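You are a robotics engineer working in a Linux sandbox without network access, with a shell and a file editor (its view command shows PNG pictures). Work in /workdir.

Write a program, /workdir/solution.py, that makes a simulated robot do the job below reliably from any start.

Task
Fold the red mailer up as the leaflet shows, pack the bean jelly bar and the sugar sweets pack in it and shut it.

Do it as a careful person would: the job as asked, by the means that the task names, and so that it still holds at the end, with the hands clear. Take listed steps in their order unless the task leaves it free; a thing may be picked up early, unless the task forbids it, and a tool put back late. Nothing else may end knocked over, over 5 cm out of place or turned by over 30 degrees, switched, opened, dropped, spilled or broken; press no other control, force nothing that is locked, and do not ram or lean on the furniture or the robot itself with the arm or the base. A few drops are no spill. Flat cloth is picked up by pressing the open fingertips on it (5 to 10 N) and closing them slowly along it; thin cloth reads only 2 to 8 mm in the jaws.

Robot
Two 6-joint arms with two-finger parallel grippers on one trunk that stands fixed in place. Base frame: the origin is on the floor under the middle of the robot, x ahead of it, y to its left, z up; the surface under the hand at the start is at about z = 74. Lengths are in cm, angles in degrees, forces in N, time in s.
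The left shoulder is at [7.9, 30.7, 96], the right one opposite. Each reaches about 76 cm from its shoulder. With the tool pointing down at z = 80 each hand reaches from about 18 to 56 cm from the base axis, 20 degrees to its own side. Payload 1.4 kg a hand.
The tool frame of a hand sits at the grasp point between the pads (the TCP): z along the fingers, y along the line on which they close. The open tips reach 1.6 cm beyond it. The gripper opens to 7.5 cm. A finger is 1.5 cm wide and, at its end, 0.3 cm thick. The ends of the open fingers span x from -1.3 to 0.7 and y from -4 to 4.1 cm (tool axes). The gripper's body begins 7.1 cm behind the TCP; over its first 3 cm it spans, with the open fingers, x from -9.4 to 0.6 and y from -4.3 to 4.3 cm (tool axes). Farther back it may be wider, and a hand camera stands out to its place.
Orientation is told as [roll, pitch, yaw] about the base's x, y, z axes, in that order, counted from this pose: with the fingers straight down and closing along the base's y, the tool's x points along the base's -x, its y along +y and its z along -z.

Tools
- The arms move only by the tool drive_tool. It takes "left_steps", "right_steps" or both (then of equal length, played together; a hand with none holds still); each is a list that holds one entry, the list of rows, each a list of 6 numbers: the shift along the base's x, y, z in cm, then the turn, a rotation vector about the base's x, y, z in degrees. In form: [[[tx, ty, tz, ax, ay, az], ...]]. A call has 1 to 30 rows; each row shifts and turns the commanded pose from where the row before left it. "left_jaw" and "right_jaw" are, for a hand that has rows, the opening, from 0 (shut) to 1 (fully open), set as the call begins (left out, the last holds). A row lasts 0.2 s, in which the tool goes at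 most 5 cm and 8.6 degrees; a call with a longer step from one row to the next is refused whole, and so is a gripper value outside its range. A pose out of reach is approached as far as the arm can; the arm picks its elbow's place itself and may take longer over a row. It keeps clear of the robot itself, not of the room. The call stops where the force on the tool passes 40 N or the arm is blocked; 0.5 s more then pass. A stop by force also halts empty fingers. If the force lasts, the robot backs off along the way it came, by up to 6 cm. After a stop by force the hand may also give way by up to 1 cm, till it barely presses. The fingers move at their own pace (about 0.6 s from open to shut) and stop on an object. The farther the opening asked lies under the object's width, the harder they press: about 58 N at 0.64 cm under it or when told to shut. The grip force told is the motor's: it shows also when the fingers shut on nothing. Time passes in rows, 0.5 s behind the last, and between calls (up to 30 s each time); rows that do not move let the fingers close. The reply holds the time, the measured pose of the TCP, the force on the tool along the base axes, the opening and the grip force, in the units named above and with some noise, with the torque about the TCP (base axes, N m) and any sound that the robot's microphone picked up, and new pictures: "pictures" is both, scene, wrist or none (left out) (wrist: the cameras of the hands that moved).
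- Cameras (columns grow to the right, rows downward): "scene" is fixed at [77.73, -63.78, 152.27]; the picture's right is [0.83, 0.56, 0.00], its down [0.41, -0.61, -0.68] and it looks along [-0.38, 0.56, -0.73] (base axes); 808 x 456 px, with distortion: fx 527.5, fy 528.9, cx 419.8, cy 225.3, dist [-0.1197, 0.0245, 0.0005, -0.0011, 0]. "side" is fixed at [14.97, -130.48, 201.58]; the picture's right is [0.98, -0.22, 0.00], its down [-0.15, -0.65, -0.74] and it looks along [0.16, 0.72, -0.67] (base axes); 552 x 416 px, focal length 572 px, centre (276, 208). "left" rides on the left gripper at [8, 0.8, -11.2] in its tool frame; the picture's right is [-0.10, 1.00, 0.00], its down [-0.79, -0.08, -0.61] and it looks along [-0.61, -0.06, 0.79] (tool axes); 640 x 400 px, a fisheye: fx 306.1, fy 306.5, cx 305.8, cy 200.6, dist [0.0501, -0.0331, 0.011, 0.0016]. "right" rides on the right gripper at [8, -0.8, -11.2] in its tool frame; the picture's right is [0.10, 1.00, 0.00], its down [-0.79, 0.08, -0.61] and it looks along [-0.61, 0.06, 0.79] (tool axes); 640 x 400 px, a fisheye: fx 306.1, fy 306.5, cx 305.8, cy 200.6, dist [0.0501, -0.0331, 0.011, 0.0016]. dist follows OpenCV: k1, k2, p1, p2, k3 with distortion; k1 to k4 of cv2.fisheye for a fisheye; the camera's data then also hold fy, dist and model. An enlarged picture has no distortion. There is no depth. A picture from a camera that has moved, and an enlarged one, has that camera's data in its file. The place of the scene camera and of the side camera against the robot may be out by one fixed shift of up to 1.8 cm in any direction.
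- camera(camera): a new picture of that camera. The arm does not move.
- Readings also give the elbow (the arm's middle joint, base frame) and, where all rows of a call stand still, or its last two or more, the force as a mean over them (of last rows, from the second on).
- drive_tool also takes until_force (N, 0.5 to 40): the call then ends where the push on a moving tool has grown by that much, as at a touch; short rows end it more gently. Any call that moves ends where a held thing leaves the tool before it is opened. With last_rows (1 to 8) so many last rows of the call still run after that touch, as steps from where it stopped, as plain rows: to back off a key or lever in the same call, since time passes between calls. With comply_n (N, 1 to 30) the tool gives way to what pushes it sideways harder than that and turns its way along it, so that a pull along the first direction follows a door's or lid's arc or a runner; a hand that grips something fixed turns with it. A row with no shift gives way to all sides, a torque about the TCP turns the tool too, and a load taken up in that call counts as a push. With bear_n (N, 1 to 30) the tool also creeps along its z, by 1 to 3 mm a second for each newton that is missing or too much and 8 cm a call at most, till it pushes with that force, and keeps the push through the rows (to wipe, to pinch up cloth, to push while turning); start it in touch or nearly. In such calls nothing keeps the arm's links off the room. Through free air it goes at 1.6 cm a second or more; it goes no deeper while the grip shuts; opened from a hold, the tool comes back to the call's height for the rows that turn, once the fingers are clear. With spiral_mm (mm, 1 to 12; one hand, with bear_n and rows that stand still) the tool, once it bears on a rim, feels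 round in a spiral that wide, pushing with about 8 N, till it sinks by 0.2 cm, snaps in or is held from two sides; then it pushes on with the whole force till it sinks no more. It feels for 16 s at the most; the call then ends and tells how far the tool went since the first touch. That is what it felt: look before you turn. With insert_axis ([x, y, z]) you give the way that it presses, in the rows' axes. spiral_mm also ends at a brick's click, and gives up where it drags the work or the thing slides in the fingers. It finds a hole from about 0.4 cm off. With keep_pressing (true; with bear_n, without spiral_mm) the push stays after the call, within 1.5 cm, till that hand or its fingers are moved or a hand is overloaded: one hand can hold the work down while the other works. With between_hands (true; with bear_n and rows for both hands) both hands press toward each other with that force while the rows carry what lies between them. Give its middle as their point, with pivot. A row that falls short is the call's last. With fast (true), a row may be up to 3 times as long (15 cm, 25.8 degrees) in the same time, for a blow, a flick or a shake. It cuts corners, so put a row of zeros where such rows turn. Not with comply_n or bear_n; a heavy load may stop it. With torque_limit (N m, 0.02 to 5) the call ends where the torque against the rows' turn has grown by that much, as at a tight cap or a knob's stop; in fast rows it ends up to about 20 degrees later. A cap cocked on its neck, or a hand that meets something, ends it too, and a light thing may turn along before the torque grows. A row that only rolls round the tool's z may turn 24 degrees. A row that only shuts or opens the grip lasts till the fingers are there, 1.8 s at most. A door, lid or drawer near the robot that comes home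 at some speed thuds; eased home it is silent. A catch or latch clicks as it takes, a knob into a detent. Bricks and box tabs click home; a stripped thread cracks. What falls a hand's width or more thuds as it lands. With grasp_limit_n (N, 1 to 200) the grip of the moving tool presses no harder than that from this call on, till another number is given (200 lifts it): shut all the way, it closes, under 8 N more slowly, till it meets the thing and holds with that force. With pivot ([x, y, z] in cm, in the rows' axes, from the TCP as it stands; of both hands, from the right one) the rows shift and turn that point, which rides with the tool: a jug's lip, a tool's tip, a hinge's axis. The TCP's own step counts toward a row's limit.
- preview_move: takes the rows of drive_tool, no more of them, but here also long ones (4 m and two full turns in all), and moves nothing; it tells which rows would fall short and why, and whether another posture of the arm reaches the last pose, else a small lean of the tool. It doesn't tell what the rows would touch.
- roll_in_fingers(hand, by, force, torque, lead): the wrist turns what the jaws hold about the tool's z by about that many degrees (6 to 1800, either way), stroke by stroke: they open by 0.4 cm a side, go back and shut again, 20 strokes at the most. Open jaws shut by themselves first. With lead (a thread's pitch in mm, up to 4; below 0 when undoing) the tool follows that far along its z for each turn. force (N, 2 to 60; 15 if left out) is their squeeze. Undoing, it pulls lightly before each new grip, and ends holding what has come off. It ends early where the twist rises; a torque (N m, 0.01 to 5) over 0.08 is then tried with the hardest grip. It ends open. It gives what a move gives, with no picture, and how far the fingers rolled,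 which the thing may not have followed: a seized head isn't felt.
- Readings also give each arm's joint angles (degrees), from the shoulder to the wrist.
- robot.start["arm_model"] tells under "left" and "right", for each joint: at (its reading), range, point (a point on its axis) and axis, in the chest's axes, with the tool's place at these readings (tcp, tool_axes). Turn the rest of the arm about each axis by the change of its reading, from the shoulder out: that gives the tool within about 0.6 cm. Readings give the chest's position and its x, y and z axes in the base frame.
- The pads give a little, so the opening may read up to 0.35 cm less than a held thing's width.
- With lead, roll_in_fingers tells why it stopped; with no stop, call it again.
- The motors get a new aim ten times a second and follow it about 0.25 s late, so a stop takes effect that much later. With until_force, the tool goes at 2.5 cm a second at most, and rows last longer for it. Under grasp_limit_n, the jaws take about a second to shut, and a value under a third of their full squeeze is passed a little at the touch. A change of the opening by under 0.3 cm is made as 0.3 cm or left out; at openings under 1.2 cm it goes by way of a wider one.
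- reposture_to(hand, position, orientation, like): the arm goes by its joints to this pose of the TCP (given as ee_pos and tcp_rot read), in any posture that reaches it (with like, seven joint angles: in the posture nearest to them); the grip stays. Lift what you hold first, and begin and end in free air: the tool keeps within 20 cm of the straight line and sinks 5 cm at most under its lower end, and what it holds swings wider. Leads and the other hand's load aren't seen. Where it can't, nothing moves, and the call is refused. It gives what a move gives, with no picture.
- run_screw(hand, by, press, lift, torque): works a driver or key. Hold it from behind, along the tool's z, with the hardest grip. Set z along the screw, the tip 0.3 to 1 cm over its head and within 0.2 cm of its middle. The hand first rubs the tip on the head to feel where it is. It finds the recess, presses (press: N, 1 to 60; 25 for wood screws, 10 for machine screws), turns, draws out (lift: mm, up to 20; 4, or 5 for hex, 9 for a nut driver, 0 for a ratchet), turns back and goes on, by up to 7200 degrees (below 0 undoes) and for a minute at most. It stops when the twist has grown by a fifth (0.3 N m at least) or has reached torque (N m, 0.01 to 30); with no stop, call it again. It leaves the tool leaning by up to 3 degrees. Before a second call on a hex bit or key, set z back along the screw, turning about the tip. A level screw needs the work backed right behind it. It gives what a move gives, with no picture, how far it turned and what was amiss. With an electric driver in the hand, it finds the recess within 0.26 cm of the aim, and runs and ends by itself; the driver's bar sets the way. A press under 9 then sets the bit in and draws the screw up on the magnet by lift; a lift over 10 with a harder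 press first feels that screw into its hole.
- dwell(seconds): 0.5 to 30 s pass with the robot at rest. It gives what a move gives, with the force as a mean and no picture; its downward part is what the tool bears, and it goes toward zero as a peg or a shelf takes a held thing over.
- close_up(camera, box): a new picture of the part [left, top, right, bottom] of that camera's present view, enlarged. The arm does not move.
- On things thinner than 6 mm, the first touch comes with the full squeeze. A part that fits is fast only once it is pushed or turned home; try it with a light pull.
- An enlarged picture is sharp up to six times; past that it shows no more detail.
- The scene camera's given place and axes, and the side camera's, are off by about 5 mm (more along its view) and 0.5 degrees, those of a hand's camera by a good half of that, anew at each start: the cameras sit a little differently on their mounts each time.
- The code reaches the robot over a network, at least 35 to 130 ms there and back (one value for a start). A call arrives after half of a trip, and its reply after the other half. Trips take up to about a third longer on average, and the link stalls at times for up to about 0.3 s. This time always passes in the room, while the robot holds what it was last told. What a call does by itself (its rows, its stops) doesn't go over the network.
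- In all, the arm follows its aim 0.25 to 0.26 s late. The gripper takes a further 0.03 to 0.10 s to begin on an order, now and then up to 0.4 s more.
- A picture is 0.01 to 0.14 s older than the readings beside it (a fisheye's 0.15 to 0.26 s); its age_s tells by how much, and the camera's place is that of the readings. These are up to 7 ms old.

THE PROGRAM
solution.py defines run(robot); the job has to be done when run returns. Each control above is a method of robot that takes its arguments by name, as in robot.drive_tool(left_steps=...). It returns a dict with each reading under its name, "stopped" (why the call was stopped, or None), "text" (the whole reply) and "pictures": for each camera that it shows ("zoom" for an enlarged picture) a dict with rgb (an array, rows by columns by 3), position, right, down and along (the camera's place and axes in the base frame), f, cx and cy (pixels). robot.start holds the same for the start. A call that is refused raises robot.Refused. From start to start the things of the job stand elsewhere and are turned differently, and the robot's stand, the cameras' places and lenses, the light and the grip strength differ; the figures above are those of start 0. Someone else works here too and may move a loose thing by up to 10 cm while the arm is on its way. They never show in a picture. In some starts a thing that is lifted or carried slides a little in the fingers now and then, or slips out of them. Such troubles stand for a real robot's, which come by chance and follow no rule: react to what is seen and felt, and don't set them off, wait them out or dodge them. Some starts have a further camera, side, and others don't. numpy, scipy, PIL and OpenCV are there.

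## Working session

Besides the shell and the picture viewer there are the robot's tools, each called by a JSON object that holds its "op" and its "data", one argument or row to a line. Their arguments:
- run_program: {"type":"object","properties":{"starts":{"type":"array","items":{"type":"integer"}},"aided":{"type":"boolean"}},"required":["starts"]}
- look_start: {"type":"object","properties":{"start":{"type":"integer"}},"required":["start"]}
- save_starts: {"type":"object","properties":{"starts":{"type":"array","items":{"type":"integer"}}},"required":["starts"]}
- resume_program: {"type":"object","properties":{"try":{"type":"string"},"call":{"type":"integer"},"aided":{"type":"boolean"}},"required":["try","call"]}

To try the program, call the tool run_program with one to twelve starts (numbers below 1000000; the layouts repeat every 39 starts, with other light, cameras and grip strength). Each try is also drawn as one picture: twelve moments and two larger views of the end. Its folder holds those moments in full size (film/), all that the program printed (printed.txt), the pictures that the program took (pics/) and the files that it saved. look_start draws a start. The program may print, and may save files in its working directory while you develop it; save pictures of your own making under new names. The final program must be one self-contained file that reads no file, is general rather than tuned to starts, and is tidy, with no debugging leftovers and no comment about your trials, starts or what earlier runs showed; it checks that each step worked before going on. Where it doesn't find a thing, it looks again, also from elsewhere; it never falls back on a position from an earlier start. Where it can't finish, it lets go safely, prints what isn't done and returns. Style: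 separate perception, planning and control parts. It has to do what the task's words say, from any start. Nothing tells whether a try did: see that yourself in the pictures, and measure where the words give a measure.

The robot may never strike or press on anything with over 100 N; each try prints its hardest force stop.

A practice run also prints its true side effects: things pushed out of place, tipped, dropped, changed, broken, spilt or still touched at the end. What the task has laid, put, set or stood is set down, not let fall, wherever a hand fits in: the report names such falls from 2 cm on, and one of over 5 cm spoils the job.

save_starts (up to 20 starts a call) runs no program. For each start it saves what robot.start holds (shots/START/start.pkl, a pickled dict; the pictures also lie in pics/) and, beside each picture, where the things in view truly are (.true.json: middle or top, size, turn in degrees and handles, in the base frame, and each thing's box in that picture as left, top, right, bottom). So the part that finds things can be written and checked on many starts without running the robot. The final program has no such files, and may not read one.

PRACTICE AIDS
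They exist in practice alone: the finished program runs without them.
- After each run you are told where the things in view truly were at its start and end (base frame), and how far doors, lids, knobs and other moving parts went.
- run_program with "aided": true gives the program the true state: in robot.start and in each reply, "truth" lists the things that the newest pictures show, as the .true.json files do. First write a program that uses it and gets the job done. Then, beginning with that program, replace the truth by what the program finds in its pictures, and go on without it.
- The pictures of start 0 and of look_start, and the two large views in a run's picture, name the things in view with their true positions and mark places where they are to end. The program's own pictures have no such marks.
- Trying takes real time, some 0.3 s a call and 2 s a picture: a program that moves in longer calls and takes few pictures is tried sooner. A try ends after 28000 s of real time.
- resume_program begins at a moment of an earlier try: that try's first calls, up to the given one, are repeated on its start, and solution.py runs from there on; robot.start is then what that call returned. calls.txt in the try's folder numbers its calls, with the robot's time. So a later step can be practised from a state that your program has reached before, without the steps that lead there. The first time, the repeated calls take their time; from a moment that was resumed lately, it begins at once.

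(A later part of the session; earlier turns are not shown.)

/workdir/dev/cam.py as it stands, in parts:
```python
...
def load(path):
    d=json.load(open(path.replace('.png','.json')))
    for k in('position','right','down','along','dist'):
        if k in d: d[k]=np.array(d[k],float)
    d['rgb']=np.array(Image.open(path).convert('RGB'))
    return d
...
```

```bash
cd /workdir; cat dev/t_dev.py dev/x12.py dev/chk.py; cat tmp/dry.py dev/mont.py
```

```text
# dev-only helpers
import pickle, os
LOG = open('log.txt', 'a')
def log(*a):
    def f(x):
        if isinstance(x, np.ndarray): return np.round(x, 2).tolist()
        if isinstance(x, (float, np.floating)): return round(float(x), 2)
        if isinstance(x, dict): return ' '.join(f'{k}={f(v)}' for k, v in x.items())
        if isinstance(x, (list, tuple)): return [f(v) for v in x]
        return x
    print(*[f(x) for x in a], file=LOG, flush=True)
TRUE_NAMES = {'inner wall': 'inner', 'front ear': 'front_ear', 'back ear': 'back_ear', 'wall top': 'rim', 'outer wall': 'outer', 'front wall': 'front', 'back wall': 'back', 'lid': 'lid', 'lid wing': 'wing', 'tuck flap': 'tuck'}
def short(n):
    w = n.split()[2:]; tag = {'left': 'L', 'right': 'R'}.get(w[0], '')
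    return TRUE_NAMES[' '.join(w[1:] if tag else w)] + tag
class Spy:
    """wraps the robot: counts calls, notes truth and stops"""
    def __init__(self, robot):
        self.r = robot; self.start = robot.start; self.Refused = robot.Refused; self.n = 0; self.T = {}; self.fresh = {}; self.note(robot.start); self.last = robot.start; self.meta = []
    def note(self, r):
        for t in r.get('truth', []) or []:
            if r.get('pictures') or t['name'] not in self.T: self.T[t['name']] = t; self.fresh[t['name']] = self.n
    def __getattr__(self, name):
        def call(**kw):
            r = getattr(self.r, name)(**kw); self.n += 1; self.note(r)
            if 'left_ee_pos' in r: self.last = r
            for line in r.get('text', '').split('\n'):
                if line.strip() and not line.startswith(('t:', 'left_', 'right_', 'chest', 'truth')) and name not in ('camera', 'close_up', 'preview_move') and 'joints allow' not in line: log(f'  [{self.n}]', line[:220])
            for k, p in (r.get('pictures') or {}).items():
                self.meta.append(dict(n=self.n, key=k, camera=kw.get('camera', k), data={a: b for a, b in p.items() if a != 'rgb'}, reply={a: b for a, b in self.last.items() if a not in ('pictures', 'text', 'truth')}, truth=dict(self.T), fresh=dict(self.fresh)))
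                pickle.dump(self.meta, open('meta.pkl', 'wb'))
            return r
        return call
def true_angles(T):
    return {short(n): t['now'] for n, t in T.items() if 'now' in t and n.startswith('red mailer')}
PIVOT_Y = {'back_ear': 9.86, 'front_ear': -9.86, 'wing': 19.35}
def true_pose(T, fresh=None, angles=None):
    F = panel_frames(np.eye(4), angles or true_angles(T)); A, B = [], []; newest = max(fresh.values()) if fresh else 0
    for n, t in T.items():
        if 'now' in t and (not fresh or fresh[n] == newest) and short(n)[:5] in ('front', 'back', 'outer'):
            p = PANELS[short(n)]; c = p.point + EY * PIVOT_Y.get(p.name[:-1], 0)
            for d in (-5, 5): A.append(apply(F[p.name], c + d * p.axis)); B.append(vec(*t['pivot']) + d * vec(*t['axis']))
    if len(A) < 4: m = T['red mailer']; return flat_pose(*m['centre'][:2], 74.0, m['yaw'])
    A, B = np.array(A), np.array(B); R = Rotation.align_vectors(B - B.mean(0), A - A.mean(0))[0].as_matrix()
    P = frame(R, B.mean(0) - R @ A.mean(0))
    return flat_pose(P[0, 3], P[1, 3], 74.0, heading(R[:, 0])) if R[2, 2] > cosd(1.5) else P
def describe(P): return [P[0, 3], P[1, 3], P[2, 3], heading(P[:3, 0]) + 90, np.degrees(np.arccos(min(1, P[2, 2])))]

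def facing(yaw=0, lean=0, lean_dir=0):
    return rotvec(-lean * vec(-sind(lean_dir), cosd(lean_dir), 0)) @ rotvec(EZ * yaw) @ TOOL_DOWN

class Dev:
    def __init__(self, robot, saved=None):
        self.robot = Spy(robot); self.est = Estimate(); self.hands = Hands(self.robot, self.est)
        if saved:
            S = pickle.load(open(saved, 'rb')); self.est.__dict__.update(S['est']); self.hands.__dict__.update(S['hands'])
            self.robot.T, self.robot.fresh, self.robot.n = S['T'], S['fresh'], S['n']; self.fixed = {c: Picture(p) for c, p in S['pics'].items()}; self.pics = S['pics']
            return
        self.est.pose = true_pose(self.robot.T); self.est.loosen(.05, .5)
        self.pics = {c: p for c, p in robot.start['pictures'].items() if c in ('scene', 'side')}
        self.fixed = {c: Picture(p) for c, p in self.pics.items()}
        self.est.fit([View(c, robot.start['pictures'][c], robot.start) for c in self.fixed])
    def save(self, tag):
        self.hands.wait(SIDES, 1)
        pickle.dump(dict(est=self.est.__dict__, hands={k: v for k, v in self.hands.__dict__.items() if k not in ('robot', 'estimate', 'reply')}, T=self.robot.T, fresh=self.robot.fresh, n=self.robot.n, pics=self.pics), open(tag + '.pkl', 'wb'))
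        log('SAVED', tag, 'call', self.robot.n)
    def view(self, c):
        return View(c, self.robot.camera(camera=c)['pictures'][c], self.hands.reply)
    def zoom(self, local, size, cam='scene'):
        pic = self.fixed[cam]; centre = apply(self.est.pose, local)
        u = pic.project(centre); w = size * pic.focal[0] / np.linalg.norm(pic.pose[:3, 3] - centre); h = w * pic.height / pic.width
        b = [max(0, u[0] - w / 2), max(0, u[1] - h / 2), min(pic.width, u[0] + w / 2), min(pic.height, u[1] + h / 2)]
        return View(cam, self.robot.close_up(camera=cam, box=[int(v) for v in b])['pictures']['zoom'], self.hands.reply)
    def rep(self, tag, cam=None, local=(0, 2, 7), size=62):
        self.zoom(local, size, cam or self.cam)
        if getattr(self.robot.r, 'fake', 0) is True: return
        R = self.robot; first = R.n
        for more in ('side', 'left', 'right', None):
            new = {n: t for n, t in R.T.items() if R.fresh[n] >= first}
            stale = [k for k in self.watch if k not in true_angles(new)]
            if not stale or not more: break
            if more in self.fixed or more in SIDES: R.camera(camera=more)
        self.est.angles.update(true_angles(new))
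        if sum(short(n)[:5] in ('front', 'back', 'outer') for n, t in new.items() if 'now' in t) > 1 or 'red mailer' in new: self.est.pose = true_pose(new, None, self.est.angles)
        if stale: tag += f' (unseen {stale})'
        log(f'[{R.n}] {tag}:', np.round(describe(self.est.pose), 1), {k: v for k, v in self.est.angles.items() if abs(v - getattr(self, 'told', {}).get(k, 0)) > 1.4})
        self.told = {k: v if abs(v - getattr(self, 'told', {}).get(k, 0)) > 1.4 else getattr(self, 'told', {}).get(k, 0) for k, v in self.est.angles.items()}
    cam = 'scene'; watch = ('front', 'back')
    def where(self, side, point=TIP, M=None):
        M = self.est.pose if M is None else M
        return apply(inverse(M), apply(self.hands.pose(side), point)), self.hands.pushing(side, point) @ M[:3, :3]
    def park(self, *sides):
        for s in sides: self.hands.travel(s, parked(s))
    def calibrate(self):
        self.park(*SIDES)
        for s in SIDES:
            m = MIRROR[s]
            for p, yaw, lean, ld in (((28, 14, 90), -30, 0, 0), ((35, 8, 87), -100, 20, -90), ((42, 10, 88), -75, 35, -10), ((38, 2, 86), 20, 30, -60), ((30, 5, 85), 30, 10, 60), ((30, 20, 86), -40, 25, -120)):
                G = frame(facing(yaw * m, lean, ld * m), vec(p[0], p[1] * m, p[2]))
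                self.hands.move({s: Goal(G)}, step=4, by_joints=True, hold=2)
                self.est.fit([self.view(s)])
            self.park(s)
    def approach(self, side, goal, gap, way=None):
        """come in from above and outside, and stop just short of a goal"""
        way = way or [goal.shifted([0, 0, 9]), goal.shifted([0, 0, .7])]
        self.hands.travel(side, way[0], gap)
        self.hands.move({side: way[1:]}, step=2, hold=1); self.hands.settle(side)
    def press(self, side, goal, force=22):
        self.approach(side, goal, 0.0, [goal.drawn_back(4).shifted(.7 * EZ), goal.shifted(.7 * EZ)])
        self.hands.move({side: [goal, goal.giving(-force * EZ)]}, step=.8, hold=1)
    def leave(self, side, *shifts):
        g = Goal(self.hands.aim(side)); route = [g, g.shifted(.7 * EZ)]
        for s in shifts or (-4 * g.pose[:3, 2],): route.append(route[-1].shifted(s))
        self.hands.move({side: route}, step=2); self.park(side)
    def drag(self, target):
        h = self.hands
        for _ in range(4):
            P = self.est.pose; turn = wrap(heading(target[:3, 0]) - heading(P[:3, 0])); shift = target[:3, 3] - P[:3, 3]
            if abs(turn) < 5 and np.linalg.norm(shift) < 1.5: return
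            turn = np.clip(turn + np.clip(2 * turn, -7, 7), -60, 60)
            def spots(u): return {s: P[:3, 3] + u * shift + 11.3 * MIRROR[s] * (rotvec(EZ * turn * (u - .5)) @ EY) + CARD * EZ for s in SIDES}
            def goals(u, down, pull):
                return {s: Stage(flat_pose(*spots(u)[s], -90), s).goal(NOTHING, (-.3, .1, -1), (.8, -.6, 0)).giving(pull * unit(spots(u + .01)[s] - spots(u)[s]) - down * EZ) for s in SIDES}
            G = goals(0, 0, 0)
            h.move({s: G[s].shifted([0, 0, 8]) for s in SIDES}, step=4, by_joints=True, jaws=dict.fromkeys(SIDES, 0.0))
            h.move({s: G[s].shifted([0, 0, .7]) for s in SIDES}, step=2, hold=1); h.settle(*SIDES)
            legs = [G, goals(0, 5, 0)] + [goals(u, 5, 2.4) for u in np.linspace(0, 1, 7)]
            h.move({s: [g[s] for g in legs] for s in SIDES}, step=1.2, hold=2)
            if 0: log('  lag', [(apply(h.aim(s), TIP) - apply(h.pose(s), TIP)) for s in SIDES], [h.pushing(s) for s in SIDES])
            h.move({s: [Goal(h.pose(s), -5 * EZ), Goal(h.pose(s)), Goal(h.pose(s)).shifted([0, 0, 8])] for s in SIDES}, step=2)
            self.est.pose = flat_pose(*(P[:3, 3] + shift), heading(P[:3, 0]) + turn); self.rep('dragged')
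    def fold(self, push, s, top, wait=3, steps=(), spare=3):
        h, est = self.hands, self.est; M = est.pose; name = seen_from(s, {push.hinge: 0}).popitem()[0]; A = dict(est.angles); rest = A[name]
        G = push.goal(M, s, A, rest - 15); self.watch = (name,)
        self.approach(s, G, 0.0, [G.drawn_back(6), G])
        a0 = rest; e = 0
        for t in (*steps, top):
            route = [push.goal(M, s, A, a, .02 + .8 * strain(a, rest)) for a in np.linspace(a0, t, 2 + int((t - a0) / 18))]
            e = h.push(s, route + route[-1:], spare, e)
            if e is None: log('STOP'); e = 0
            est.angles[name] = a0 = t; self.rep(f'{name} at {t}'); log('    ', self.where(s, BALL, M), e)
        end = max(set_after(top), rest + 8)
        h.move({s: [push.goal(M, s, A, a, .6 * strain(a, end)) for a in np.linspace(top, end - 20, 7)[1:]]}, step=1.5, hold=1); est.angles[name] = end
        h.move({s: Goal(h.aim(s)).drawn_back(6)}, step=2); self.rep(f'{name} free')
Z = dict(local=(0, 0, 5), size=45)
def back_fold(d, cx=35):
    h, est = d.hands, d.est; s = 'right'
    d.drag(flat_pose(cx, -11, 74, -55)); d.park(*SIDES)
    M = est.pose
    d.press('left', hold_on_back_wall(M, 'left')); d.rep('held'); M = est.pose
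    flap = floor_flap(M, s)
    def predict(a): est.pose = lid_down_pose(M, a); est.angles['back'] = a
    for squeeze in (6.5, 8):
        route = flap.friction_lift(squeeze)
        d.approach(s, route[0], 7.5)
        h.move({s: route[:3]}, step=.5, hold=1)
        h.move({s: route[3:]}, step=.6, hold=1)
        h.move({s: [flap.goal(26, 8, 0, 4, 0), flap.goal(16, 8, 0, short=2)]}, step=1, hold=1); predict(7); d.rep('free')
        if est.angles['back'] > 3: break
        h.move({s: route[0].shifted([0, 0, 8])}, step=1)
    else: return False
    route = flap.scoop(est.angles['back'], 120)
    h.move({s: route[0]}, step=1.5); h.move({s: route[1:]}, step=1.0, hold=2)
    def steep(a, share, load=1.):
        n = vec(0, sind(a), cosd(a)); radial = vec(0, -cosd(a), sind(a)); F = 2.5 * load * (n - share * radial)
        return flap.goal(a, 42, 1.8, F[1], F[2])
    h.move({s: steep(120, 1)}, hold=2); predict(120); d.rep('120')
    g = Goal(h.aim('left')); h.move({'left': [g, g.shifted([0, 0, .6])]}, step=1, hold=1)
    d.leave('left', M[:3, :3] @ vec(-5, 5, 2))
    h.move({s: [steep(a, np.tan(np.radians(165 - a))) for a in (128, 136, 144, 150)]}, step=1.2, hold=4); predict(140); d.rep('deep')
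    for _ in range(3): d.robot.dwell(seconds=30)
    d.rep('deep')
    h.move({s: [steep(a, min(1, np.tan(np.radians(165 - a))), strain(a, 92)) for a in np.arange(140, 75, -10)]}, step=1.5, hold=1); predict(90)
    d.leave(s, M[:3, :3] @ vec(0, -2, 5)); d.rep('free'); d.save('up'); return True
def front_fold(d):
    h, est = d.hands, d.est; s = 'right'
    a0 = describe(est.pose)[4]; M = lid_down_pose(est.pose, -a0); M = flat_pose(M[0, 3], M[1, 3], 74, heading(M[:3, 0])); log('floor', a0, describe(M))
    G = front_grip(est.frames(), s)
    d.approach(s, G, 4.5, [G.drawn_back(5), G]); h.grip(s, 0, 58)
    N = flat_pose(36, 0, 74, -145); K = flat_pose(39, 0, 74, -90); M = frame(None, vec(-2, 0, 0)) @ M
    route = [front_swing(frame(None, .4 * EZ) @ M, s, a, 0, False) for a in (80, 66, 52)] + [front_swing(M, s, 52 * (1 - u), 80 * u + 10) for u in (.1, .25, .5, .75, 1)]
    route += [front_swing(blend(M, N, u), s, 0, 90) for u in (.25, .5, .75, 1)]
    h.move({s: route}, step=1.3, hold=1); est.pose = N; est.angles['front'] = 90; est.angles['back'] = 61
    h.move({s: [front_swing(N, s, -1, a) for a in (105, 120, 132, 143)]}, step=1.2, hold=3); est.angles['front'] = 138; d.rep('deep')
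    for _ in range(4): d.robot.dwell(seconds=30)
    d.rep('deep')
    route = [front_swing(N, s, 0, a).giving(-3.3 * strain(a, 85) * EZ) for a in (125, 110, 95, 90)] + [front_swing(blend(N, K, u), s, 0, 90).giving(-.5 * EZ) for u in (.25, .5, .75, 1)] + [front_swing(K, s, 0, 88, False)]
    h.move({s: route}, step=1.5, hold=2); est.pose = K; est.angles['front'] = 85
    h.grip(s, 3); h.move({s: Goal(h.aim(s)).drawn_back(5)}, step=2); d.park(s); d.rep('walls'); d.save('walls')
def ears(d, s):
    for wall in ('front', 'back'):
        d.watch = (wall, wall + '_ear' + TAG[s]); d.rep('before')
        if wall == 'back' and d.est.angles['back'] < 68: nudge(d, s)
        d.fold(EAR_PUSH[wall], s, 148)
def edge_angle(est, s, hinge):
    edge = apply(panel_frames(np.eye(4), seen_from(s, est.angles))['innerR'], (INNER_END, 0, 0)); return heading([edge[0] - hinge, edge[2]])
def crease_roll(d, s):
    h, est = d.hands, d.est; T = TAG[s]; d.watch = ('outer' + T, 'rim' + T, 'inner' + T); M = est.pose
    flap = side_flap(M, s)
    for squeeze in (8, 9):
        route = flap.friction_lift(squeeze)
        d.approach(s, route[0], 7.5)
        h.move({s: route[:3]}, step=.5, hold=1)
        h.move({s: route[3:]}, step=.6, hold=1); d.rep('lifted'); log('    ', d.where(s, route[-1].point, M))
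        h.move({s: [flap.goal(26, 8, 0, 4, 0), flap.goal(16, 8, 0, short=2)]}, step=1, hold=1); est.angles['rim' + T] = 22; d.rep('free')
        rest = edge_angle(est, s, RIM_X)
        if rest > 12: break
        h.move({s: route[0].shifted([0, 0, 8])}, step=1)
    else: return False
    route = turn_over(M, s, rest); flap = inner_flap(M, s)
    h.move({s: route[0]}, step=1.5)
    for part in (route[1:6], route[6:9], route[9:13], route[13:]):
        h.move({s: part}, step=1.0, hold=2); d.rep('turn')
    h.move({s: [flap.pushed(a, 45, 2.6, 6 * strain(a, 95), 0) for a in (160, 140, 120, 100, 85)] + [flap.goal(85, 45, 2.6).drawn_back(3)]}, step=1.5); d.rep('free')
    return True
def lift_roll(d, s):
    h, est = d.hands, d.est; T = TAG[s]; M = est.pose; flap = outer_flap(M, s)
    route = flap.friction_lift(6.5, 48, 25)
    h.move({s: [route[0].shifted(4 * EZ).drawn_back(1), route[0].shifted(.7 * EZ)]}, step=2, hold=1); h.settle(s)
    h.move({s: route[:3]}, step=.5, hold=1); h.move({s: route[3:]}, step=.6, hold=1); d.rep('lifted'); log('    ', d.where(s, route[-1].point, M))
    h.move({s: [flap.goal(34, 25, 0, 3, 0), flap.goal(22, 25, 0, short=2)]}, step=1, hold=1); d.rep('free')
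def nudge(d, s, wall='back'):
    h, est = d.hands, d.est; M = est.pose; A = dict(est.angles); a0 = A[wall]; d.watch = (wall,); P = NUDGE[wall]; top = {'back': 86, 'front': 91}[wall]
    G = P.goal(M, s, A, a0 - {'back': 5, 'front': 12}[wall]); d.approach(s, G, 0.0, [G.drawn_back(5), G])
    h.move({s: [P.goal(M, s, A, a, u) for a, u in zip(np.linspace(a0, top, 4), (.2, .5, .7, .8))]}, step=1.2, hold=1); est.angles[wall] = top; d.rep('nudged')
    G = P.goal(M, s, A, 70); h.move({s: [G, G.drawn_back(5)]}, step=1.5); est.angles[wall] = 82; d.rep('free')
def roll(d, s):
    h, est = d.hands, d.est; T = TAG[s]; M = est.pose; a0 = est.angles['outer' + T]; d.watch = ('outer' + T, 'rim' + T, 'inner' + T)
    def say(tag, G): d.rep(tag, **Z); log('    ', h.gap(s), d.where(s, G.point, M), apply(inverse(M), apply(G.pose, G.point)), h.clicks)
    G = roll_up(M, s, a0)[0]; out = Stage(M, s).axes[:, 0]; G = G.shifted(1.2 * out); d.approach(s, G, 7.5, [G.drawn_back(7), G])
    def raising(a):
        F = YIELD['side'] * (.15 + .75 * strain(a, a0)) / np.interp(a, (40, 50), (6.3, 5.1)); n = max(a, 45)
        return roll_up(M, s, a, None, F * vec(-sind(n), 0, cosd(n)))[0]
    e = 0
    for part in ((a0, 35, 44), (55, 66, 73)):
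        e = h.push(s, [raising(a) for a in part], 3, e)
        if e is None: return
        say(f'raised {part[-1]} {e:.1f}', raising(part[-1]))
    d.save('raised' + T)
    e = 0
    for outer, bend in ((73, 85), (73, 98), (74, 110), (76, 122), (79, 135), (83, 150), (87, 165), (89, 176), (90, 184)):
        G, gap = roll_up(M, s, outer, bend, (e - 1.5, 0, np.interp(bend, (85, 100, 180), (0, -2, -1))))
        h.move({s: G}, jaws={s: gap}, step=.8, hold=1, grasp_limit_n=30); say(f'roll {outer} {bend} {gap:.1f} {e:.1f}', G)
        e = np.clip(e + 1.0 * out @ (apply(G.pose, G.point) - apply(h.pose(s), G.point)), -3, 3)
        if est.angles['rim' + T] + est.angles['inner' + T] < bend - 40: return
    d.save('closed' + T)
    h.grip(s, 0, 58); say('hard', G)
    h.grip(s, 2); say('open', G)
    h.move({s: Goal(G.pose)}, jaws={s: 3}); h.move({s: Goal(h.aim(s)).drawn_back(7)}, step=1.5); d.park(s); d.rep('free', **Z); d.save('side' + T)
def run(robot):
    d = Dev(robot, '/workdir/runs/041_start0/upright.pkl'); roll(d, 'right')
exec(open('/workdir/dev/lib.py').read())
for _f in ['f_plan','g_hands']: exec(compile(open(f'/workdir/dev/{_f}.py').read(),_f,'exec'))
from scipy.optimize import minimize
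NF=len(FINGER_BALLS)
def mpose(x,y,h): return flat_pose(x,y,74,h-90)
def measure(tools,frames,touch={},grip={}):
    """tools: side->(pose,gap); touch: side->panels that tips may touch; grip: side->panels between the fingers"""
    out={};B={}
    for s,(T,g) in tools.items():
        b=B[s]=robot_balls(s,T,g);k=s[0]
        out[k+'slack']=(backward(s,T)[1]/8,'')
        out[k+'trunk']=(trunk_gap(b)-1.5,'')
        tips=np.zeros(len(b),bool);tips[[0,1,2,NF,NF+1,NF+2]]=True
        fing=np.zeros(len(b),bool);fing[:2*NF]=True
        depth=np.ones(len(b));depth[:2*NF]=np.tile(np.clip((1.6-FINGER_BALLS[:,2])/8,.3,1),2)
        out[k+'table']=(np.min(((b[:,2]-b[:,3]-74)/depth)[~tips]),'')
        best=(99,'')
        for n in PANELS:
            use=~fing if n in grip.get(s,()) else ~tips if n in touch.get(s,()) else np.ones(len(b),bool)
            local=apply(inverse(frames[n]),b[use,:3])
            d=(np.hypot(np.maximum(beyond_panel(n,local),0),local[:,2]-CARD/2)-b[use,3]-CARD/2)/depth[use]
            if d.min()<best[0]: best=(d.min(),f'{n}:{np.flatnonzero(use)[d.argmin()]}')
        out[k+'card']=best
    if len(B)==2: out['hands']=(ball_gap(B['left'],B['right'])/2,'')
    return out
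def worst(ms):
    return {k:min(((m[k][0],m[k][1],i) for i,m in enumerate(ms) if k in m)) for k in {k for m in ms for k in m}}
def show(tag,ms):
    w=worst(ms);print(tag,' '.join(f'{k}={v[0]:.1f}'+(f'({v[1]}@{v[2]})' if v[0]<2 else '') for k,v in sorted(w.items()) if v[0]<6))
def score(ms):
    v=np.array([x[0] for m in ms for x in m.values()]);return -np.log(np.sum(np.exp(-2.5*np.minimum(v,8))))/2.5
def opt(f,x0,scale,n=300):
    x0=np.array(x0,float);scale=np.array(scale,float)
    r=minimize(lambda u:-score(f(x0+u*scale))+.01*u@u,np.zeros(len(x0)),method='Nelder-Mead',options=dict(maxfev=n,initial_simplex=np.vstack([np.zeros(len(x0)),np.eye(len(x0))])))
    x=x0+r.x*scale;print('opt',x,round(-r.fun,2));return x
def rolled(along,roll): return vec(sind(roll),-cosd(roll),0)
# dry run of solution.py against a fake robot that follows its commands (catches crashes, shows the clearances)
import sys,os,pickle,glob,json,gc
os.chdir('/workdir/tmp'); open('log.txt','w').close()
exec(compile(open('/workdir/solution.py').read(),'solution','exec'))
class Fake:
    fake=True
    class Refused(Exception): pass
    def __init__(s,n):
        s.start=pickle.load(open(f'/workdir/shots/{n}/start.pkl','rb'));T={};s.n=0;s.est=None
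        for f in glob.glob(f'/workdir/shots/{n}/pics/*.true.json'):
            for t in json.load(open(f))['things']: T[t['name']]=t
        s.start['truth']=list(T.values());s.P={x:read_pose(s.start,x) for x in SIDES};s.g={x:7.5 for x in SIDES};s.rows=0
    def reply(s,**k):
        r=dict(stopped=None,text='',t=0,**k);s.n+=1
        for x in SIDES:
            r[x+'_ee_pos']=s.P[x][:3,3];r[x+'_tcp_rot']=Rotation.from_matrix(s.P[x][:3,:3]@TOOL_DOWN.T).as_euler('xyz',degrees=True)
            r[x+'_joint angles']=np.insert(backward(x,s.P[x])[0],2,0);r[x+'_finger_gap']=s.g[x]
        return r
    def drive_tool(s,**k):
        H=sys._getframe(2).f_locals['self'];est=H.estimate;bad={}
        if s.n==0: s.P={x:s.P[x] for x in SIDES}
        n=max(len(k.get(x+'_steps',[[]])[0]) for x in SIDES);s.rows+=n
        for x in SIDES:
            if x+'_jaw' in k: s.g[x]=7.5*k[x+'_jaw']
        F=est.frames();free=not any(np.any(H.lead[x]) for x in SIDES if x+'_steps' in k)
        for i in range(n):
            B={}
            for x in SIDES:
                if x+'_steps' in k:
                    row=k[x+'_steps'][0][i]
                    assert np.linalg.norm(row[:3])<5 and np.linalg.norm(row[3:])<8.6,row
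                    s.P[x]=frame(rotvec(row[3:])@s.P[x][:3,:3],s.P[x][:3,3]+row[:3])
                B[x]=robot_balls(x,est.tool(x,backward(x,s.P[x])[0]) if x+'_steps' in k else H.aim(x),s.g[x])
                if x+'_steps' in k:
                    m={'slack':backward(x,s.P[x])[1]/4,'trunk':trunk_gap(B[x])}
                    if free: m['card']=card_gap(B[x][FINGERS.stop:],F,PANELS)
                    for a,v in m.items(): bad[x[0]+a]=min(v,bad.get(x[0]+a,9))
            bad['hands']=min(bad.get('hands',9),ball_gap(B['left'],B['right'])/2)
        bad={a:round(v,1) for a,v in bad.items() if v<1.2}
        if bad:
            f=sys._getframe(3);w=[]
            while f and f.f_code.co_name!='<module>': w.append(f'{f.f_code.co_name}:{f.f_lineno}');f=f.f_back
            print(s.n,bad,w[:4])
        for x in SIDES:
            if x+'_steps' in k and not np.any(H.lead[x]): pass
        r=s.reply()
        for x in SIDES:
            T=forward(x,H.rest[x])[0];r[x+'_ee_pos']=T[:3,3];r[x+'_tcp_rot']=Rotation.from_matrix(T[:3,:3]@TOOL_DOWN.T).as_euler('xyz',degrees=True)
        return r
    def dwell(s,**k): return s.reply()
    def pic(s,c):
        p=dict(s.start['pictures'][c]);p['rgb']=p['rgb']*0
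        if c in SIDES:
            C=s.P[c]@inverse(read_pose(s.start,c))@Picture(p).pose;p.update(right=C[:3,0],down=C[:3,1],along=C[:3,2],position=C[:3,3])
        return p
    def camera(s,camera): return s.reply(pictures={camera:s.pic(camera)})
    def close_up(s,camera,box): return s.reply(pictures={'zoom':s.pic(camera)})
_D=Dev.__init__
def _init(self,robot,saved=None):
    _D(self,robot,saved)
    if saved:
        for x in SIDES: robot.P[x]=self.hands.sent[x]
        self.hands.reply=robot.reply()
Dev.__init__=_init
if len(sys.argv)>2: exec(sys.argv[2])
fk=Fake(int(sys.argv[1]));run(fk);print('calls',fk.n,'rows',fk.rows)
import sys,glob
from PIL import Image,ImageDraw
# mont.py run pattern cols width [from to]
R=sys.argv[1]
if R=='last': R=sorted(glob.glob('/workdir/runs/*'))[-1]
fs=sorted(glob.glob(f'{R}/{sys.argv[2]}'));c=int(sys.argv[3]);w=int(sys.argv[4])
if len(sys.argv)>5: fs=fs[int(sys.argv[5]):int(sys.argv[6])]
ims=[Image.open(f).convert('RGB') for f in fs];h=max(int(i.height*w/i.width) for i in ims)
M=Image.new('RGB',(c*w,h*((len(ims)+c-1)//c)))
for k,(f,i) in enumerate(zip(fs,ims)):
    i=i.resize((w,int(i.height*w/i.width)),Image.LANCZOS);d=ImageDraw.Draw(i);n=f.split('/')[-1][:-4];d.rectangle((0,0,7*len(n)+4,13),fill='black');d.text((2,1),n,fill='yellow');M.paste(i,((k%c)*w,(k//c)*h))
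M.save('/workdir/tmp/a.png')
```

```bash
cd /workdir; ls runs/038_start0 runs/039_start0 runs/042_start0; cat runs/038_start0/log.txt | cut -c1-260; cat runs/039_start0/log.txt | cut -c1-260; ls runs/00[1-3]*/pics | head -40
```

```text
runs/038_start0:
calls.txt
film
film.png
log.txt
meta.pkl
pics
printed.txt
solution.py
squeezedR.pkl
upright.pkl

runs/039_start0:
calls.txt
film
film.png
log.txt
meta.pkl
pics
printed.txt
sideR.pkl
solution.py

runs/042_start0:
calls.txt
film
film.png
log.txt
meta.pkl
pics
printed.txt
raisedR.pkl
solution.py
[230] lifted: [39.0, -0.5, 74.0, -0.6, 0.0] front=73.5 back=65.9 lid=8.5 front_earR=81.9 back_earR=77.0 outerR=10.9 rimR=24.2 innerR=14.6 front_earL=76.9 back_earL=75.7
     [[21.46, -1.11, 6.34], [-5.68, 0.09, -2.18]]
[232] free: [39.0, -0.5, 74.0, -0.6, 0.0] outerR=0.1 rimR=7.2 innerR=0.1
[239] lifted: [39.0, -0.5, 74.0, -0.6, 0.0] outerR=9.7 rimR=38.0 innerR=14.0
     [[20.22, -1.08, 6.24], [-4.04, 0.29, -1.63]]
[241] free: [39.0, -0.5, 74.0, -0.7, 0.0] outerR=0.0 rimR=15.7 innerR=0.7
[244] scooped: [39.0, -0.5, 74.0, -0.7, 0.0] back_earR=80.3 outerR=70.4 rimR=29.2 innerR=7.4
[246] free: [39.0, -0.5, 74.0, -0.7, 0.0] back_earR=77.0 outerR=32.7 rimR=16.5 innerR=1.4
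[252] nudged: [39.0, -0.5, 74.0, -0.8, 0.0] front=92.0 front_earR=88.1 outerR=31.3
[254] free: [39.0, -0.5, 74.0, -0.8, 0.0] front=84.9 front_earR=82.0
[260] nudged: [39.0, -0.5, 74.0, -0.8, 0.0] back=86.0 outerR=27.1 wingR=3.6
[262] free: [39.0, -0.5, 74.0, -0.7, 0.0] back=82.3 wingR=1.3
SAVED upright call 263
[269] raised: [39.0, -0.5, 74.0, -0.7, 0.0] front=82.6 back=77.3 front_earR=89.4 back_earR=89.3 outerR=88.8 rimR=23.8 innerR=4.4
     [[11.62, -0.93, 8.73], [-4.51, 1.27, -3.88]]
[271] roll 40 7.5: [39.0, -0.5, 74.0, -0.7, 0.0] back_earR=92.6 outerR=90.4 rimR=32.7 innerR=9.0
     7.45 [[10.25, -0.94, 7.96], [-4.42, 1.09, -4.18]] [10.36, -1.0, 7.7]
[273] roll 56 5.8: [39.0, -0.5, 74.0, -0.7, 0.0] front_earR=101.4 back_earR=96.4 rimR=43.3 innerR=11.9
     5.83 [[8.99, -0.95, 7.37], [-5.2, 1.02, -4.5]] [8.84, -1.0, 7.31]
[275] roll 72 6.2: [39.0, -0.5, 74.0, -0.7, 0.0] front_earR=105.2 back_earR=99.1 outerR=92.1 rimR=53.5
     6.13 [[8.59, -0.93, 6.7], [-6.93, 1.85, -8.13]] [8.51, -1.0, 6.23]
[277] roll 88 6.0: [39.0, -0.5, 74.0, -0.7, 0.0] front_earR=110.6 back_earR=102.1 rimR=62.7 innerR=19.0
     5.86 [[8.43, -0.84, 5.87], [-7.24, 2.54, -10.43]] [8.36, -1.0, 5.29]
[279] roll 104 5.5: [39.0, -0.5, 74.0, -0.7, 0.0] front_earR=106.1 back_earR=100.0 rimR=55.2 innerR=44.4
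     5.48 [[8.41, -0.72, 5.18], [-6.81, 3.3, -13.3]] [8.41, -1.0, 4.43]
[281] roll 120 4.7: [39.0, -0.5, 74.0, -0.7, 0.0] back=78.7 front_earR=93.6 back_earR=94.3 rimR=46.9 innerR=77.2
     4.54 [[8.65, -0.63, 4.27], [-2.99, 1.06, -6.35]] [8.62, -1.0, 3.87]
[283] roll 135 3.9: [39.0, -0.5, 74.0, -0.7, 0.0] rimR=43.7 innerR=92.9
     3.94 [[8.87, -0.62, 3.87], [-1.78, 0.23, -2.69]] [8.96, -1.0, 3.44]
[285] roll 150 3.1: [39.0, -0.5, 74.0, -0.7, 0.0] front_earR=90.3 back_earR=91.7 outerR=90.3 rimR=42.0 innerR=103.9
     3.19 [[9.39, -0.5, 3.62], [-2.39, 1.94, -7.77]] [9.4, -1.0, 2.74]
[287] roll 165 2.0: [39.0, -0.5, 74.0, -0.7, 0.0] back=80.2 back_earR=90.0 innerR=109.6
     2.67 [[9.71, -0.44, 3.53], [-2.3, 2.68, -9.58]] [9.92, -1.0, 2.29]
[289] roll 182 0.8: [39.0, -0.5, 74.0, -0.7, 0.0] rimR=46.8 innerR=114.5
     2.02 [[10.08, -0.39, 3.4], [-1.32, 1.31, -5.52]] [10.55, -1.0, 2.12]
[291] hard: [39.0, -0.5, 74.0, -0.7, 0.0] back=82.1 rimR=55.5 innerR=123.4
     0.81
SAVED squeezedR call 292
[299] free (unseen ['rimR', 'innerR']): [39.0, -0.5, 74.0, -0.7, 0.0] front_earR=82.0 back_earR=81.2 outerR=51.7
[296] push 10 14: [39.0, -0.5, 74.0, -0.8, 0.0] front=83.0 back=83.0 lid=9.4 front_earR=90.0 back_earR=90.0 outerR=90.4 rimR=60.6 innerR=119.0 front_earL=76.9 back_earL=75.7
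     0.89 [[10.79, -0.39, 2.75], [0.03, -1.02, -10.8]] 0
[300] push 14 24: [39.0, -0.5, 74.0, -0.7, 0.0] 
     0.84 [[11.17, -1.31, 2.47], [-0.01, -0.02, -22.21]] 0
[302] loose: [39.0, -0.5, 74.0, -0.6, 0.0] rimR=56.3
     1.32 [[10.46, -1.08, 2.04], [1.15, -0.1, 4.61]] 0
[304] leant: [39.0, -0.6, 74.0, -0.5, 0.0] 
     1.32 [[10.4, 2.4, 1.9], [0.38, 2.41, 0.34]] 0
  [305] stopped in row 3 (right hand): the held thing left the tool; the commanded pose is now the measured one
[306] down: [39.0, -0.5, 74.0, -0.4, 0.0] rimR=58.4
     1.05 [[10.5, 2.34, 1.89], [0.0, 0.0, 0.0]] 0
[308] palm 8: [39.4, -0.3, 74.0, 1.2, 0.0] rimR=69.1 innerR=106.2
     1.27 [[10.26, 3.49, 2.17], [-0.7, 6.89, -14.04]] 0
[310] palm 16: [39.4, -0.3, 74.0, 1.2, 0.0] 
     1.27 [[10.51, 3.29, 1.77], [-0.3, 6.06, -17.17]] 0
  [311] stops so far: 1, the hardest at 42 N
  [311] stopped in row 10 (right hand): the force on the tool passed its limit at 42 N (the readings are from after the stop); the commanded pose is now the measured one
[312] palm 24: [39.5, -0.3, 74.0, 1.6, 0.0] rimR=66.4 innerR=113.5
     0.95 [[10.33, 3.67, 2.32], [0.0, 0.0, 0.0]] 0
  [313] stops so far: 1, the hardest at 42 N
[314] squeeze: [39.5, -0.3, 74.0, 1.4, 0.0] 
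     0.86 [[10.31, 3.68, 2.33], [0.03, -0.15, 0.48]] 0
  [315] stops so far: 1, the hardest at 42 N
  [316] stops so far: 1, the hardest at 42 N
  [317] stops so far: 1, the hardest at 42 N
[321] free (unseen ['rimR', 'outerR']): [37.5, -0.9, 74.0, -9.4, 0.0] front_earR=82.3 back_earR=81.1 innerR=71.2
  [322] stops so far: 1, the hardest at 42 N
SAVED sideR call 322
000_left.json
000_left.png
000_right.json
000_right.png
000_scene.json
000_scene.png
000_side.json
000_side.png
001_zoom.json
001_zoom.png
002_zoom.json
002_zoom.png
003_zoom.json
003_zoom.png
004_zoom.json
004_zoom.png
005_zoom.json
005_zoom.png
```

View /workdir/start0/pics/000_scene.png

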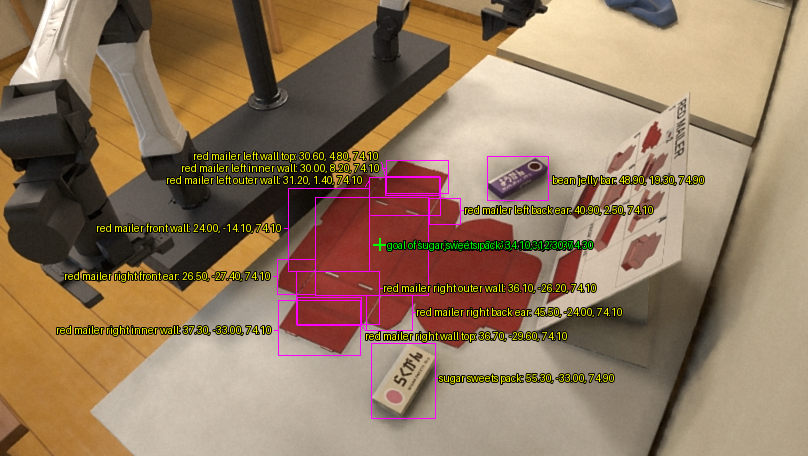

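```bash
cd /workdir; ls runs/039_start0/pics | tr '\n' ' '; cat tmp/tab.py; python3 - <<'E'
import json
for t in json.load(open('/workdir/shots/0/pics/000_scene.true.json'))['things']:
    if 'right' in t['name'] or t['name']=='red mailer': print({k:v for k,v in t.items() if k!='box'})
E
```

```text
342_zoom.json 342_zoom.png 346_zoom.json 346_zoom.png 348_zoom.json 348_zoom.png 350_zoom.json 350_zoom.png 352_zoom.json 352_zoom.png 354_zoom.json 354_zoom.png 357_zoom.json 357_zoom.png 359_zoom.json 359_zoom.png 361_zoom.json 361_zoom.png 365_zoom.json 365_zoom.png 366_side.json 366_side.png 367_left.json 367_left.png 368_right.json 368_right.png import json,glob,pickle,numpy as np
names=set()
for s in range(40):
    T={}
    for f in glob.glob(f'shots/{s}/pics/*.true.json'):
        for t in json.load(open(f))['things']: T[t['name']]=t
    st=pickle.load(open(f'shots/{s}/start.pkl','rb'))
    names|=set(T)
    def g(n):
        t=T.get(n)
        return f"{t['centre']} {t['size']} {t['yaw']}" if t else None
    fw=T.get('red mailer front wall')
    m=T.get('red mailer')
    d=None
    if fw and m:
        v=np.array(m['centre'])-fw['pivot']; d=round(np.degrees(np.arctan2(v[1],v[0])))
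    print(s,g('red mailer'),'back dir',d,'|',g('bean jelly bar'),'|',g('sugar sweets pack'),'|',st['chest position'], 'side' in st['pictures'])
print(names)
{'name': 'red mailer', 'centre': [33.7, -12.4, 74.1], 'size': [21.6, 13.3, 0.3], 'yaw': -80.0, 'tilt': 0, 'foot_top_z': [74.0, 74.3]}
{'name': 'red mailer right inner wall', 'centre': [37.3, -33.0, 74.1], 'handles': [[37.7, -35.3, 74.1]], 'moves': 'turns', 'axis': [-0.98, -0.17, 0.0], 'pivot': [36.8, -30.0, 74.1], 'now': 0.0, 'shut_open': [90.0, 0.0]}
{'name': 'red mailer right front ear', 'centre': [26.5, -27.4, 74.1], 'handles': [[27.3, -29.7, 74.1]], 'moves': 'turns', 'axis': [-0.98, -0.17, 0.0], 'pivot': [25.8, -24.5, 74.1], 'now': -0.0, 'shut_open': [90.0, 0.0]}
{'name': 'red mailer right wall top', 'centre': [36.7, -29.6, 74.1], 'moves': 'turns', 'axis': [-0.98, -0.17, 0.0], 'pivot': [36.6, -29.3, 74.1], 'now': 0.0, 'shut_open': [90.0, 0.0]}
{'name': 'red mailer right outer wall', 'centre': [36.1, -26.2, 74.1], 'moves': 'turns', 'axis': [-0.98, -0.17, 0.0], 'pivot': [35.5, -23.1, 74.1], 'now': 0.0, 'shut_open': [90.0, 0.0]}
{'name': 'red mailer right back ear', 'centre': [45.5, -24.0, 74.1], 'handles': [[45.6, -26.5, 74.1]], 'moves': 'turns', 'axis': [-0.98, -0.17, 0.0], 'pivot': [45.2, -21.0, 74.1], 'now': 0.0, 'shut_open': [90.0, 0.0]}
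```

```bash
cd /workdir; python3 dev/mont.py runs/039_start0 'pics/*zoom.png' 2 700 0 4
```

```text
(no output)
```

View /workdir/tmp/a.png

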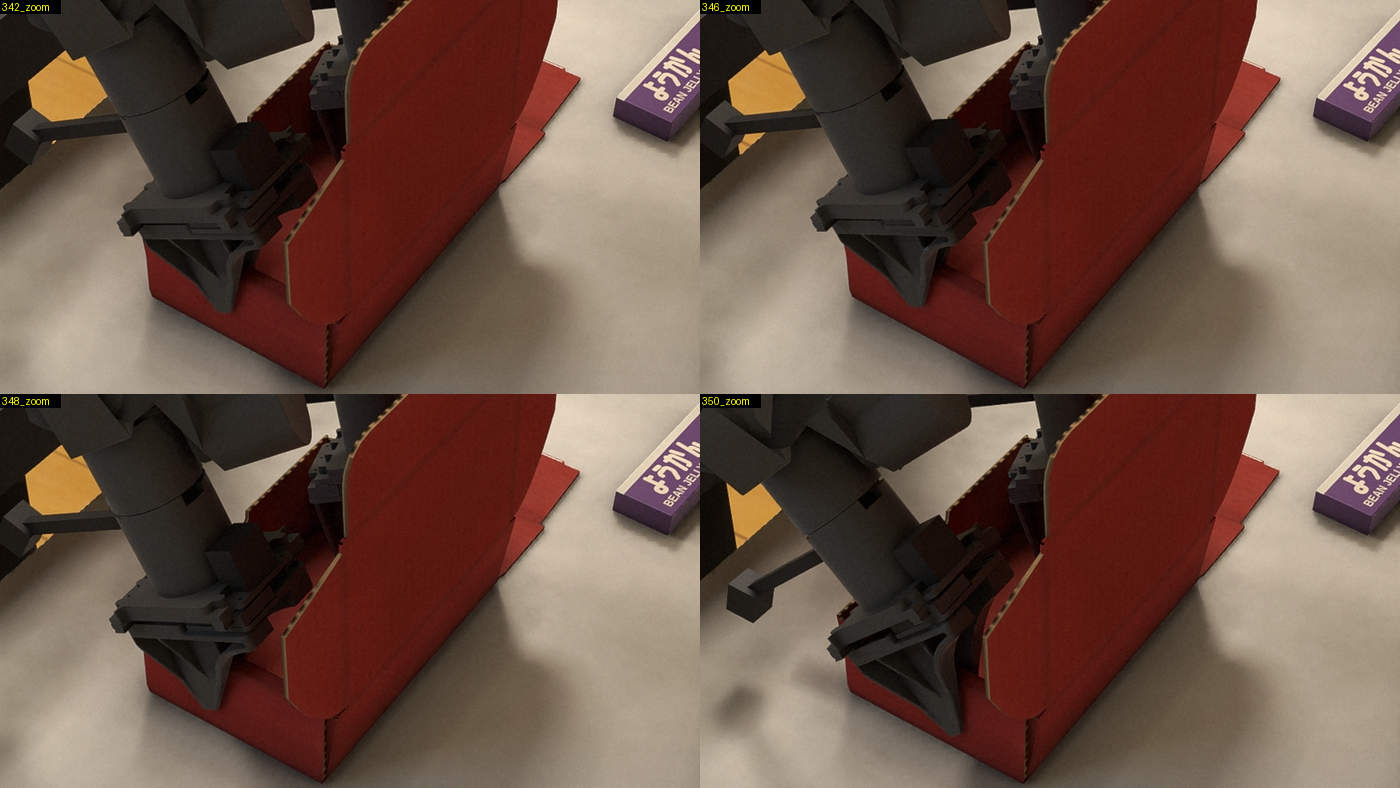

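```bash
cd /workdir; tail -3 runs/037_start0/calls.txt; cat runs/036_start0/log.txt | cut -c1-200; head -30 runs/037_start0/log.txt | cut -c1-200; ls -la --time-style=full-iso runs/036_start0 | head -5; sed -n 1,200p dev/x11.py | grep -n "def " 
```

```text
272 621.4 s close_up
273 622.9 s drive_tool
274 622.9 s close_up
[64] dragged: [34.2, -10.5, 74.0, 30.7, 0.0] 
[72] held: [34.2, -10.5, 74.0, 30.8, 0.0] 
[78] free: [34.3, -10.5, 75.0, 30.9, 7.8] back=7.6
[83] 120: [42.9, -5.4, 80.0, 30.9, 121.0] front=2.7 back=120.7
[88] deep: [45.7, -3.6, 79.0, 30.9, 160.1] back=137.8 lid=22.0 back_earR=-3.7
[92] deep: [45.8, -3.6, 79.0, 31.0, 161.2] 
[99] free (unseen ['back']): [39.1, -7.7, 80.7, 31.2, 80.4] back=90 back_earR=0.0
SAVED up call 100
floor 80.39 [34.46, -10.54, 74.0, 31.21, 0.0]
[108] deep: [35.5, -1.0, 74.0, -58.4, 0.0] front=147.0 back=43.0 lid=7.8 front_earR=-20.8 front_earL=-20.8
[111] deep: [35.5, -0.9, 74.0, -59.0, 0.0] front=152.0 back=35.4 front_earR=-43.9 front_earL=-43.9
[119] walls (unseen ['front', 'back']): [38.8, -0.6, 73.9, -0.8, 1.9] front=85 front_earR=-23.2 front_earL=-23.2
SAVED walls call 120
[126] before: [38.7, -0.6, 74.0, -0.9, 0.0] front=89.3 back=47.6
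[144] front_earL at 158: [38.7, -0.6, 74.0, -0.9, 0.0] front=80.5 front_earL=155.1
     [[-6.46, -4.49, 3.3], [1.68, -0.04, -0.65]] -0.63
[147] front_earL free: [38.7, -0.6, 74.0, -0.9, 0.0] front_earL=81.9
[148] before: [38.7, -0.6, 74.0, -0.9, 0.0] 
[164] back_earL at 158: [39.2, -0.9, 74.0, -3.4, 0.0] back=87.3 back_earL=8.1 wingL=9.0
     [[-9.34, 10.47, 4.37], [10.07, 1.28, -4.84]] -7.46
[167] back_earL free: [38.8, -0.8, 74.0, -1.3, 0.0] back=65.6 wingL=1.4
[176] before: [38.8, -0.8, 74.0, -1.3, 0.0] lid=2.8
[193] front_earR at 158: [38.8, -0.8, 74.0, -1.2, 0.0] front=79.1 front_earR=163.9
     [[6.78, -5.15, 3.5], [-2.5, -0.16, -0.93]] -0.92
[196] front_earR free: [38.8, -0.8, 74.0, -1.2, 0.0] front_earR=87.6
[197] before: [38.8, -0.8, 74.0, -1.2, 0.0] 
[213] back_earR at 158: [38.8, -0.8, 74.0, -1.2, 0.0] back=53.3 back_earR=152.8
     [[6.81, 6.26, 4.13], [-1.64, 1.24, -1.02]] -1.62
[216] back_earR free: [38.8, -0.8, 74.0, -1.2, 0.0] back_earR=81.1
SAVED ears call 217
gap 0.24
[224] drawn: [38.8, -0.8, 74.0, -1.2, 0.0] front=91.9 front_earR=90.0
     [[10.65, -1.83, 3.72], [-0.05, 1.36, 0.01]]
[228] free: [38.8, -0.8, 74.0, -1.3, 0.0] front=87.6 front_earR=87.6
[234] lifted: [38.8, -0.8, 74.0, -1.3, 0.0] outerR=9.5 rimR=33.1 innerR=14.6
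     [[20.84, -1.14, 6.44], [-4.42, 0.34, -1.33]]
[236] free: [38.8, -0.8, 74.0, -1.3, 0.0] outerR=0.0 rimR=12.5 innerR=0.5
[239] scooped: [38.8, -0.8, 74.0, -1.3, 0.0] outerR=73.9 rimR=24.2 innerR=7.2
[241] free: [38.8, -0.8, 74.0, -1.3, 0.0] outerR=34.5 rimR=13.5 innerR=1.4
SAVED side call 245
gap 0.0
[253] drawn: [38.7, -2.3, 74.0, 3.0, 0.0] back=54.7 back_earL=3.8
     [[-12.0, -1.01, 1.39], [-0.3, -0.62, -8.17]]
SAVED upright call 254
[260] roll (75, 48): [38.7, -2.3, 74.0, 3.2, 0.0] front_earR=89.2 back_earR=87.8 outerR=85.6 rimR=18.6 innerR=3.5
     [[10.7, -0.9, 10.48], [-2.6, 0.61, -1.7]]
[262] roll (73, 76): [38.7, -2.3, 74.0, 3.2, 0.0] back_earR=96.2 outerR=90.4 rimR=29.1 innerR=8.6
     [[9.35, -0.91, 9.42], [-4.03, 1.07, -4.08]]
[264] roll (72, 104): [38.7, -2.3, 74.0, 3.3, 0.0] front_earR=101.6 back_earR=107.9 rimR=53.6 innerR=12.9
     [[8.31, -0.89, 8.2], [-5.99, 1.64, -8.53]]
floor 80.39 [34.46, -10.54, 74.0, 31.21, 0.0]
[109] deep: [35.6, -1.0, 74.0, -57.3, 0.0] front=139.9 back=59.2 lid=7.9 front_earR=-6.7 front_earL=-6.7
[114] deep: [35.6, -0.9, 74.0, -57.5, 0.0] front=141.7 back=57.2 front_earR=-11.5 front_earL=-11.5
[122] walls (unseen ['front', 'back']): [38.9, -0.6, 74.0, -0.6, 0.0] front=85 front_earR=-1.0 front_earL=-1.0
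SAVED walls call 123
[128] before: [38.9, -0.6, 74.0, -0.7, 0.0] back=61.0
[144] front_earL at 148: [39.0, -0.6, 74.0, -0.8, 0.0] front=76.2 front_earL=145.8
     [[-6.99, -4.06, 3.53], [2.25, 0.09, -1.01]] -0.81
[147] front_earL free: [39.0, -0.6, 74.0, -0.7, 0.0] front_earL=77.0
[148] before: [39.0, -0.6, 74.0, -0.7, 0.0] 
[154] nudged: [39.0, -0.6, 74.0, -0.7, 0.0] back=87.5
[156] free: [38.9, -0.6, 74.0, -0.7, 0.0] back=81.5
[172] back_earL at 148: [39.0, -0.5, 74.0, -0.7, 0.0] back=70.3 back_earL=143.0
     [[-7.16, 4.36, 3.56], [1.44, 1.5, -0.32]] -2.22
[175] back_earL free: [39.0, -0.5, 74.0, -0.7, 0.0] back_earL=75.7
[184] before: [39.0, -0.5, 74.0, -0.7, 0.0] 
[200] front_earR at 148: [39.0, -0.5, 74.0, -0.6, 0.0] front=73.5 front_earR=154.4
     [[7.21, -4.85, 3.74], [-2.73, 0.1, -1.38]] -1.15
[203] front_earR free: [39.0, -0.5, 74.0, -0.6, 0.0] front_earR=81.9
[204] before: [39.0, -0.5, 74.0, -0.6, 0.0] 
[220] back_earR at 148: [39.0, -0.5, 74.0, -0.6, 0.0] back=65.9 back_earR=145.8
     [[7.29, 5.3, 4.1], [-2.2, 1.39, -1.55]] -1.44
[223] back_earR free: [39.0, -0.5, 74.0, -0.6, 0.0] back_earR=77.0
SAVED ears call 224
gap 0.24
[230] drawn: [39.0, -0.6, 74.0, -0.4, 0.0] front=91.5 front_earR=89.5
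     [[10.75, -1.66, 3.95], [-0.18, 1.33, -0.58]]
[234] free: [39.0, -0.6, 74.0, -0.3, 0.0] front=84.9 front_earR=82.0
[241] lifted: [39.0, -0.6, 74.0, -0.3, 0.0] outerR=9.4 rimR=29.6 innerR=14.7
     [[21.17, -1.03, 6.41], [-5.0, 0.11, -1.84]]
total 10680
drwxr-xr-x  4 agent agent    4096 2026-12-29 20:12:06.315707360 +0000 .
drwxr-xr-x 43 agent agent    4096 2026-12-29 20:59:34.859843538 +0000 ..
-rw-r--r--  1 agent agent    5728 1970-01-01 00:00:00.000000000 +0000 calls.txt
-rw-r--r--  1 agent agent 1838796 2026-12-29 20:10:05.847801596 +0000 ears.pkl
2:def back_fold(d, cx=35):
8:    def predict(a): est.pose = lid_down_pose(M, a); est.angles['back'] = a
20:    def steep(a, share, load=1.):
31:def front_fold(d):
46:def ears(d, s):
51:def edge_angle(est, s, hinge):
53:def side_up(d, s):
70:def draw_up(d, s, wall, keep=False):
78:def nudge(d, s, wall='back'):
83:def roll(d, s):
95:def run(robot):
```

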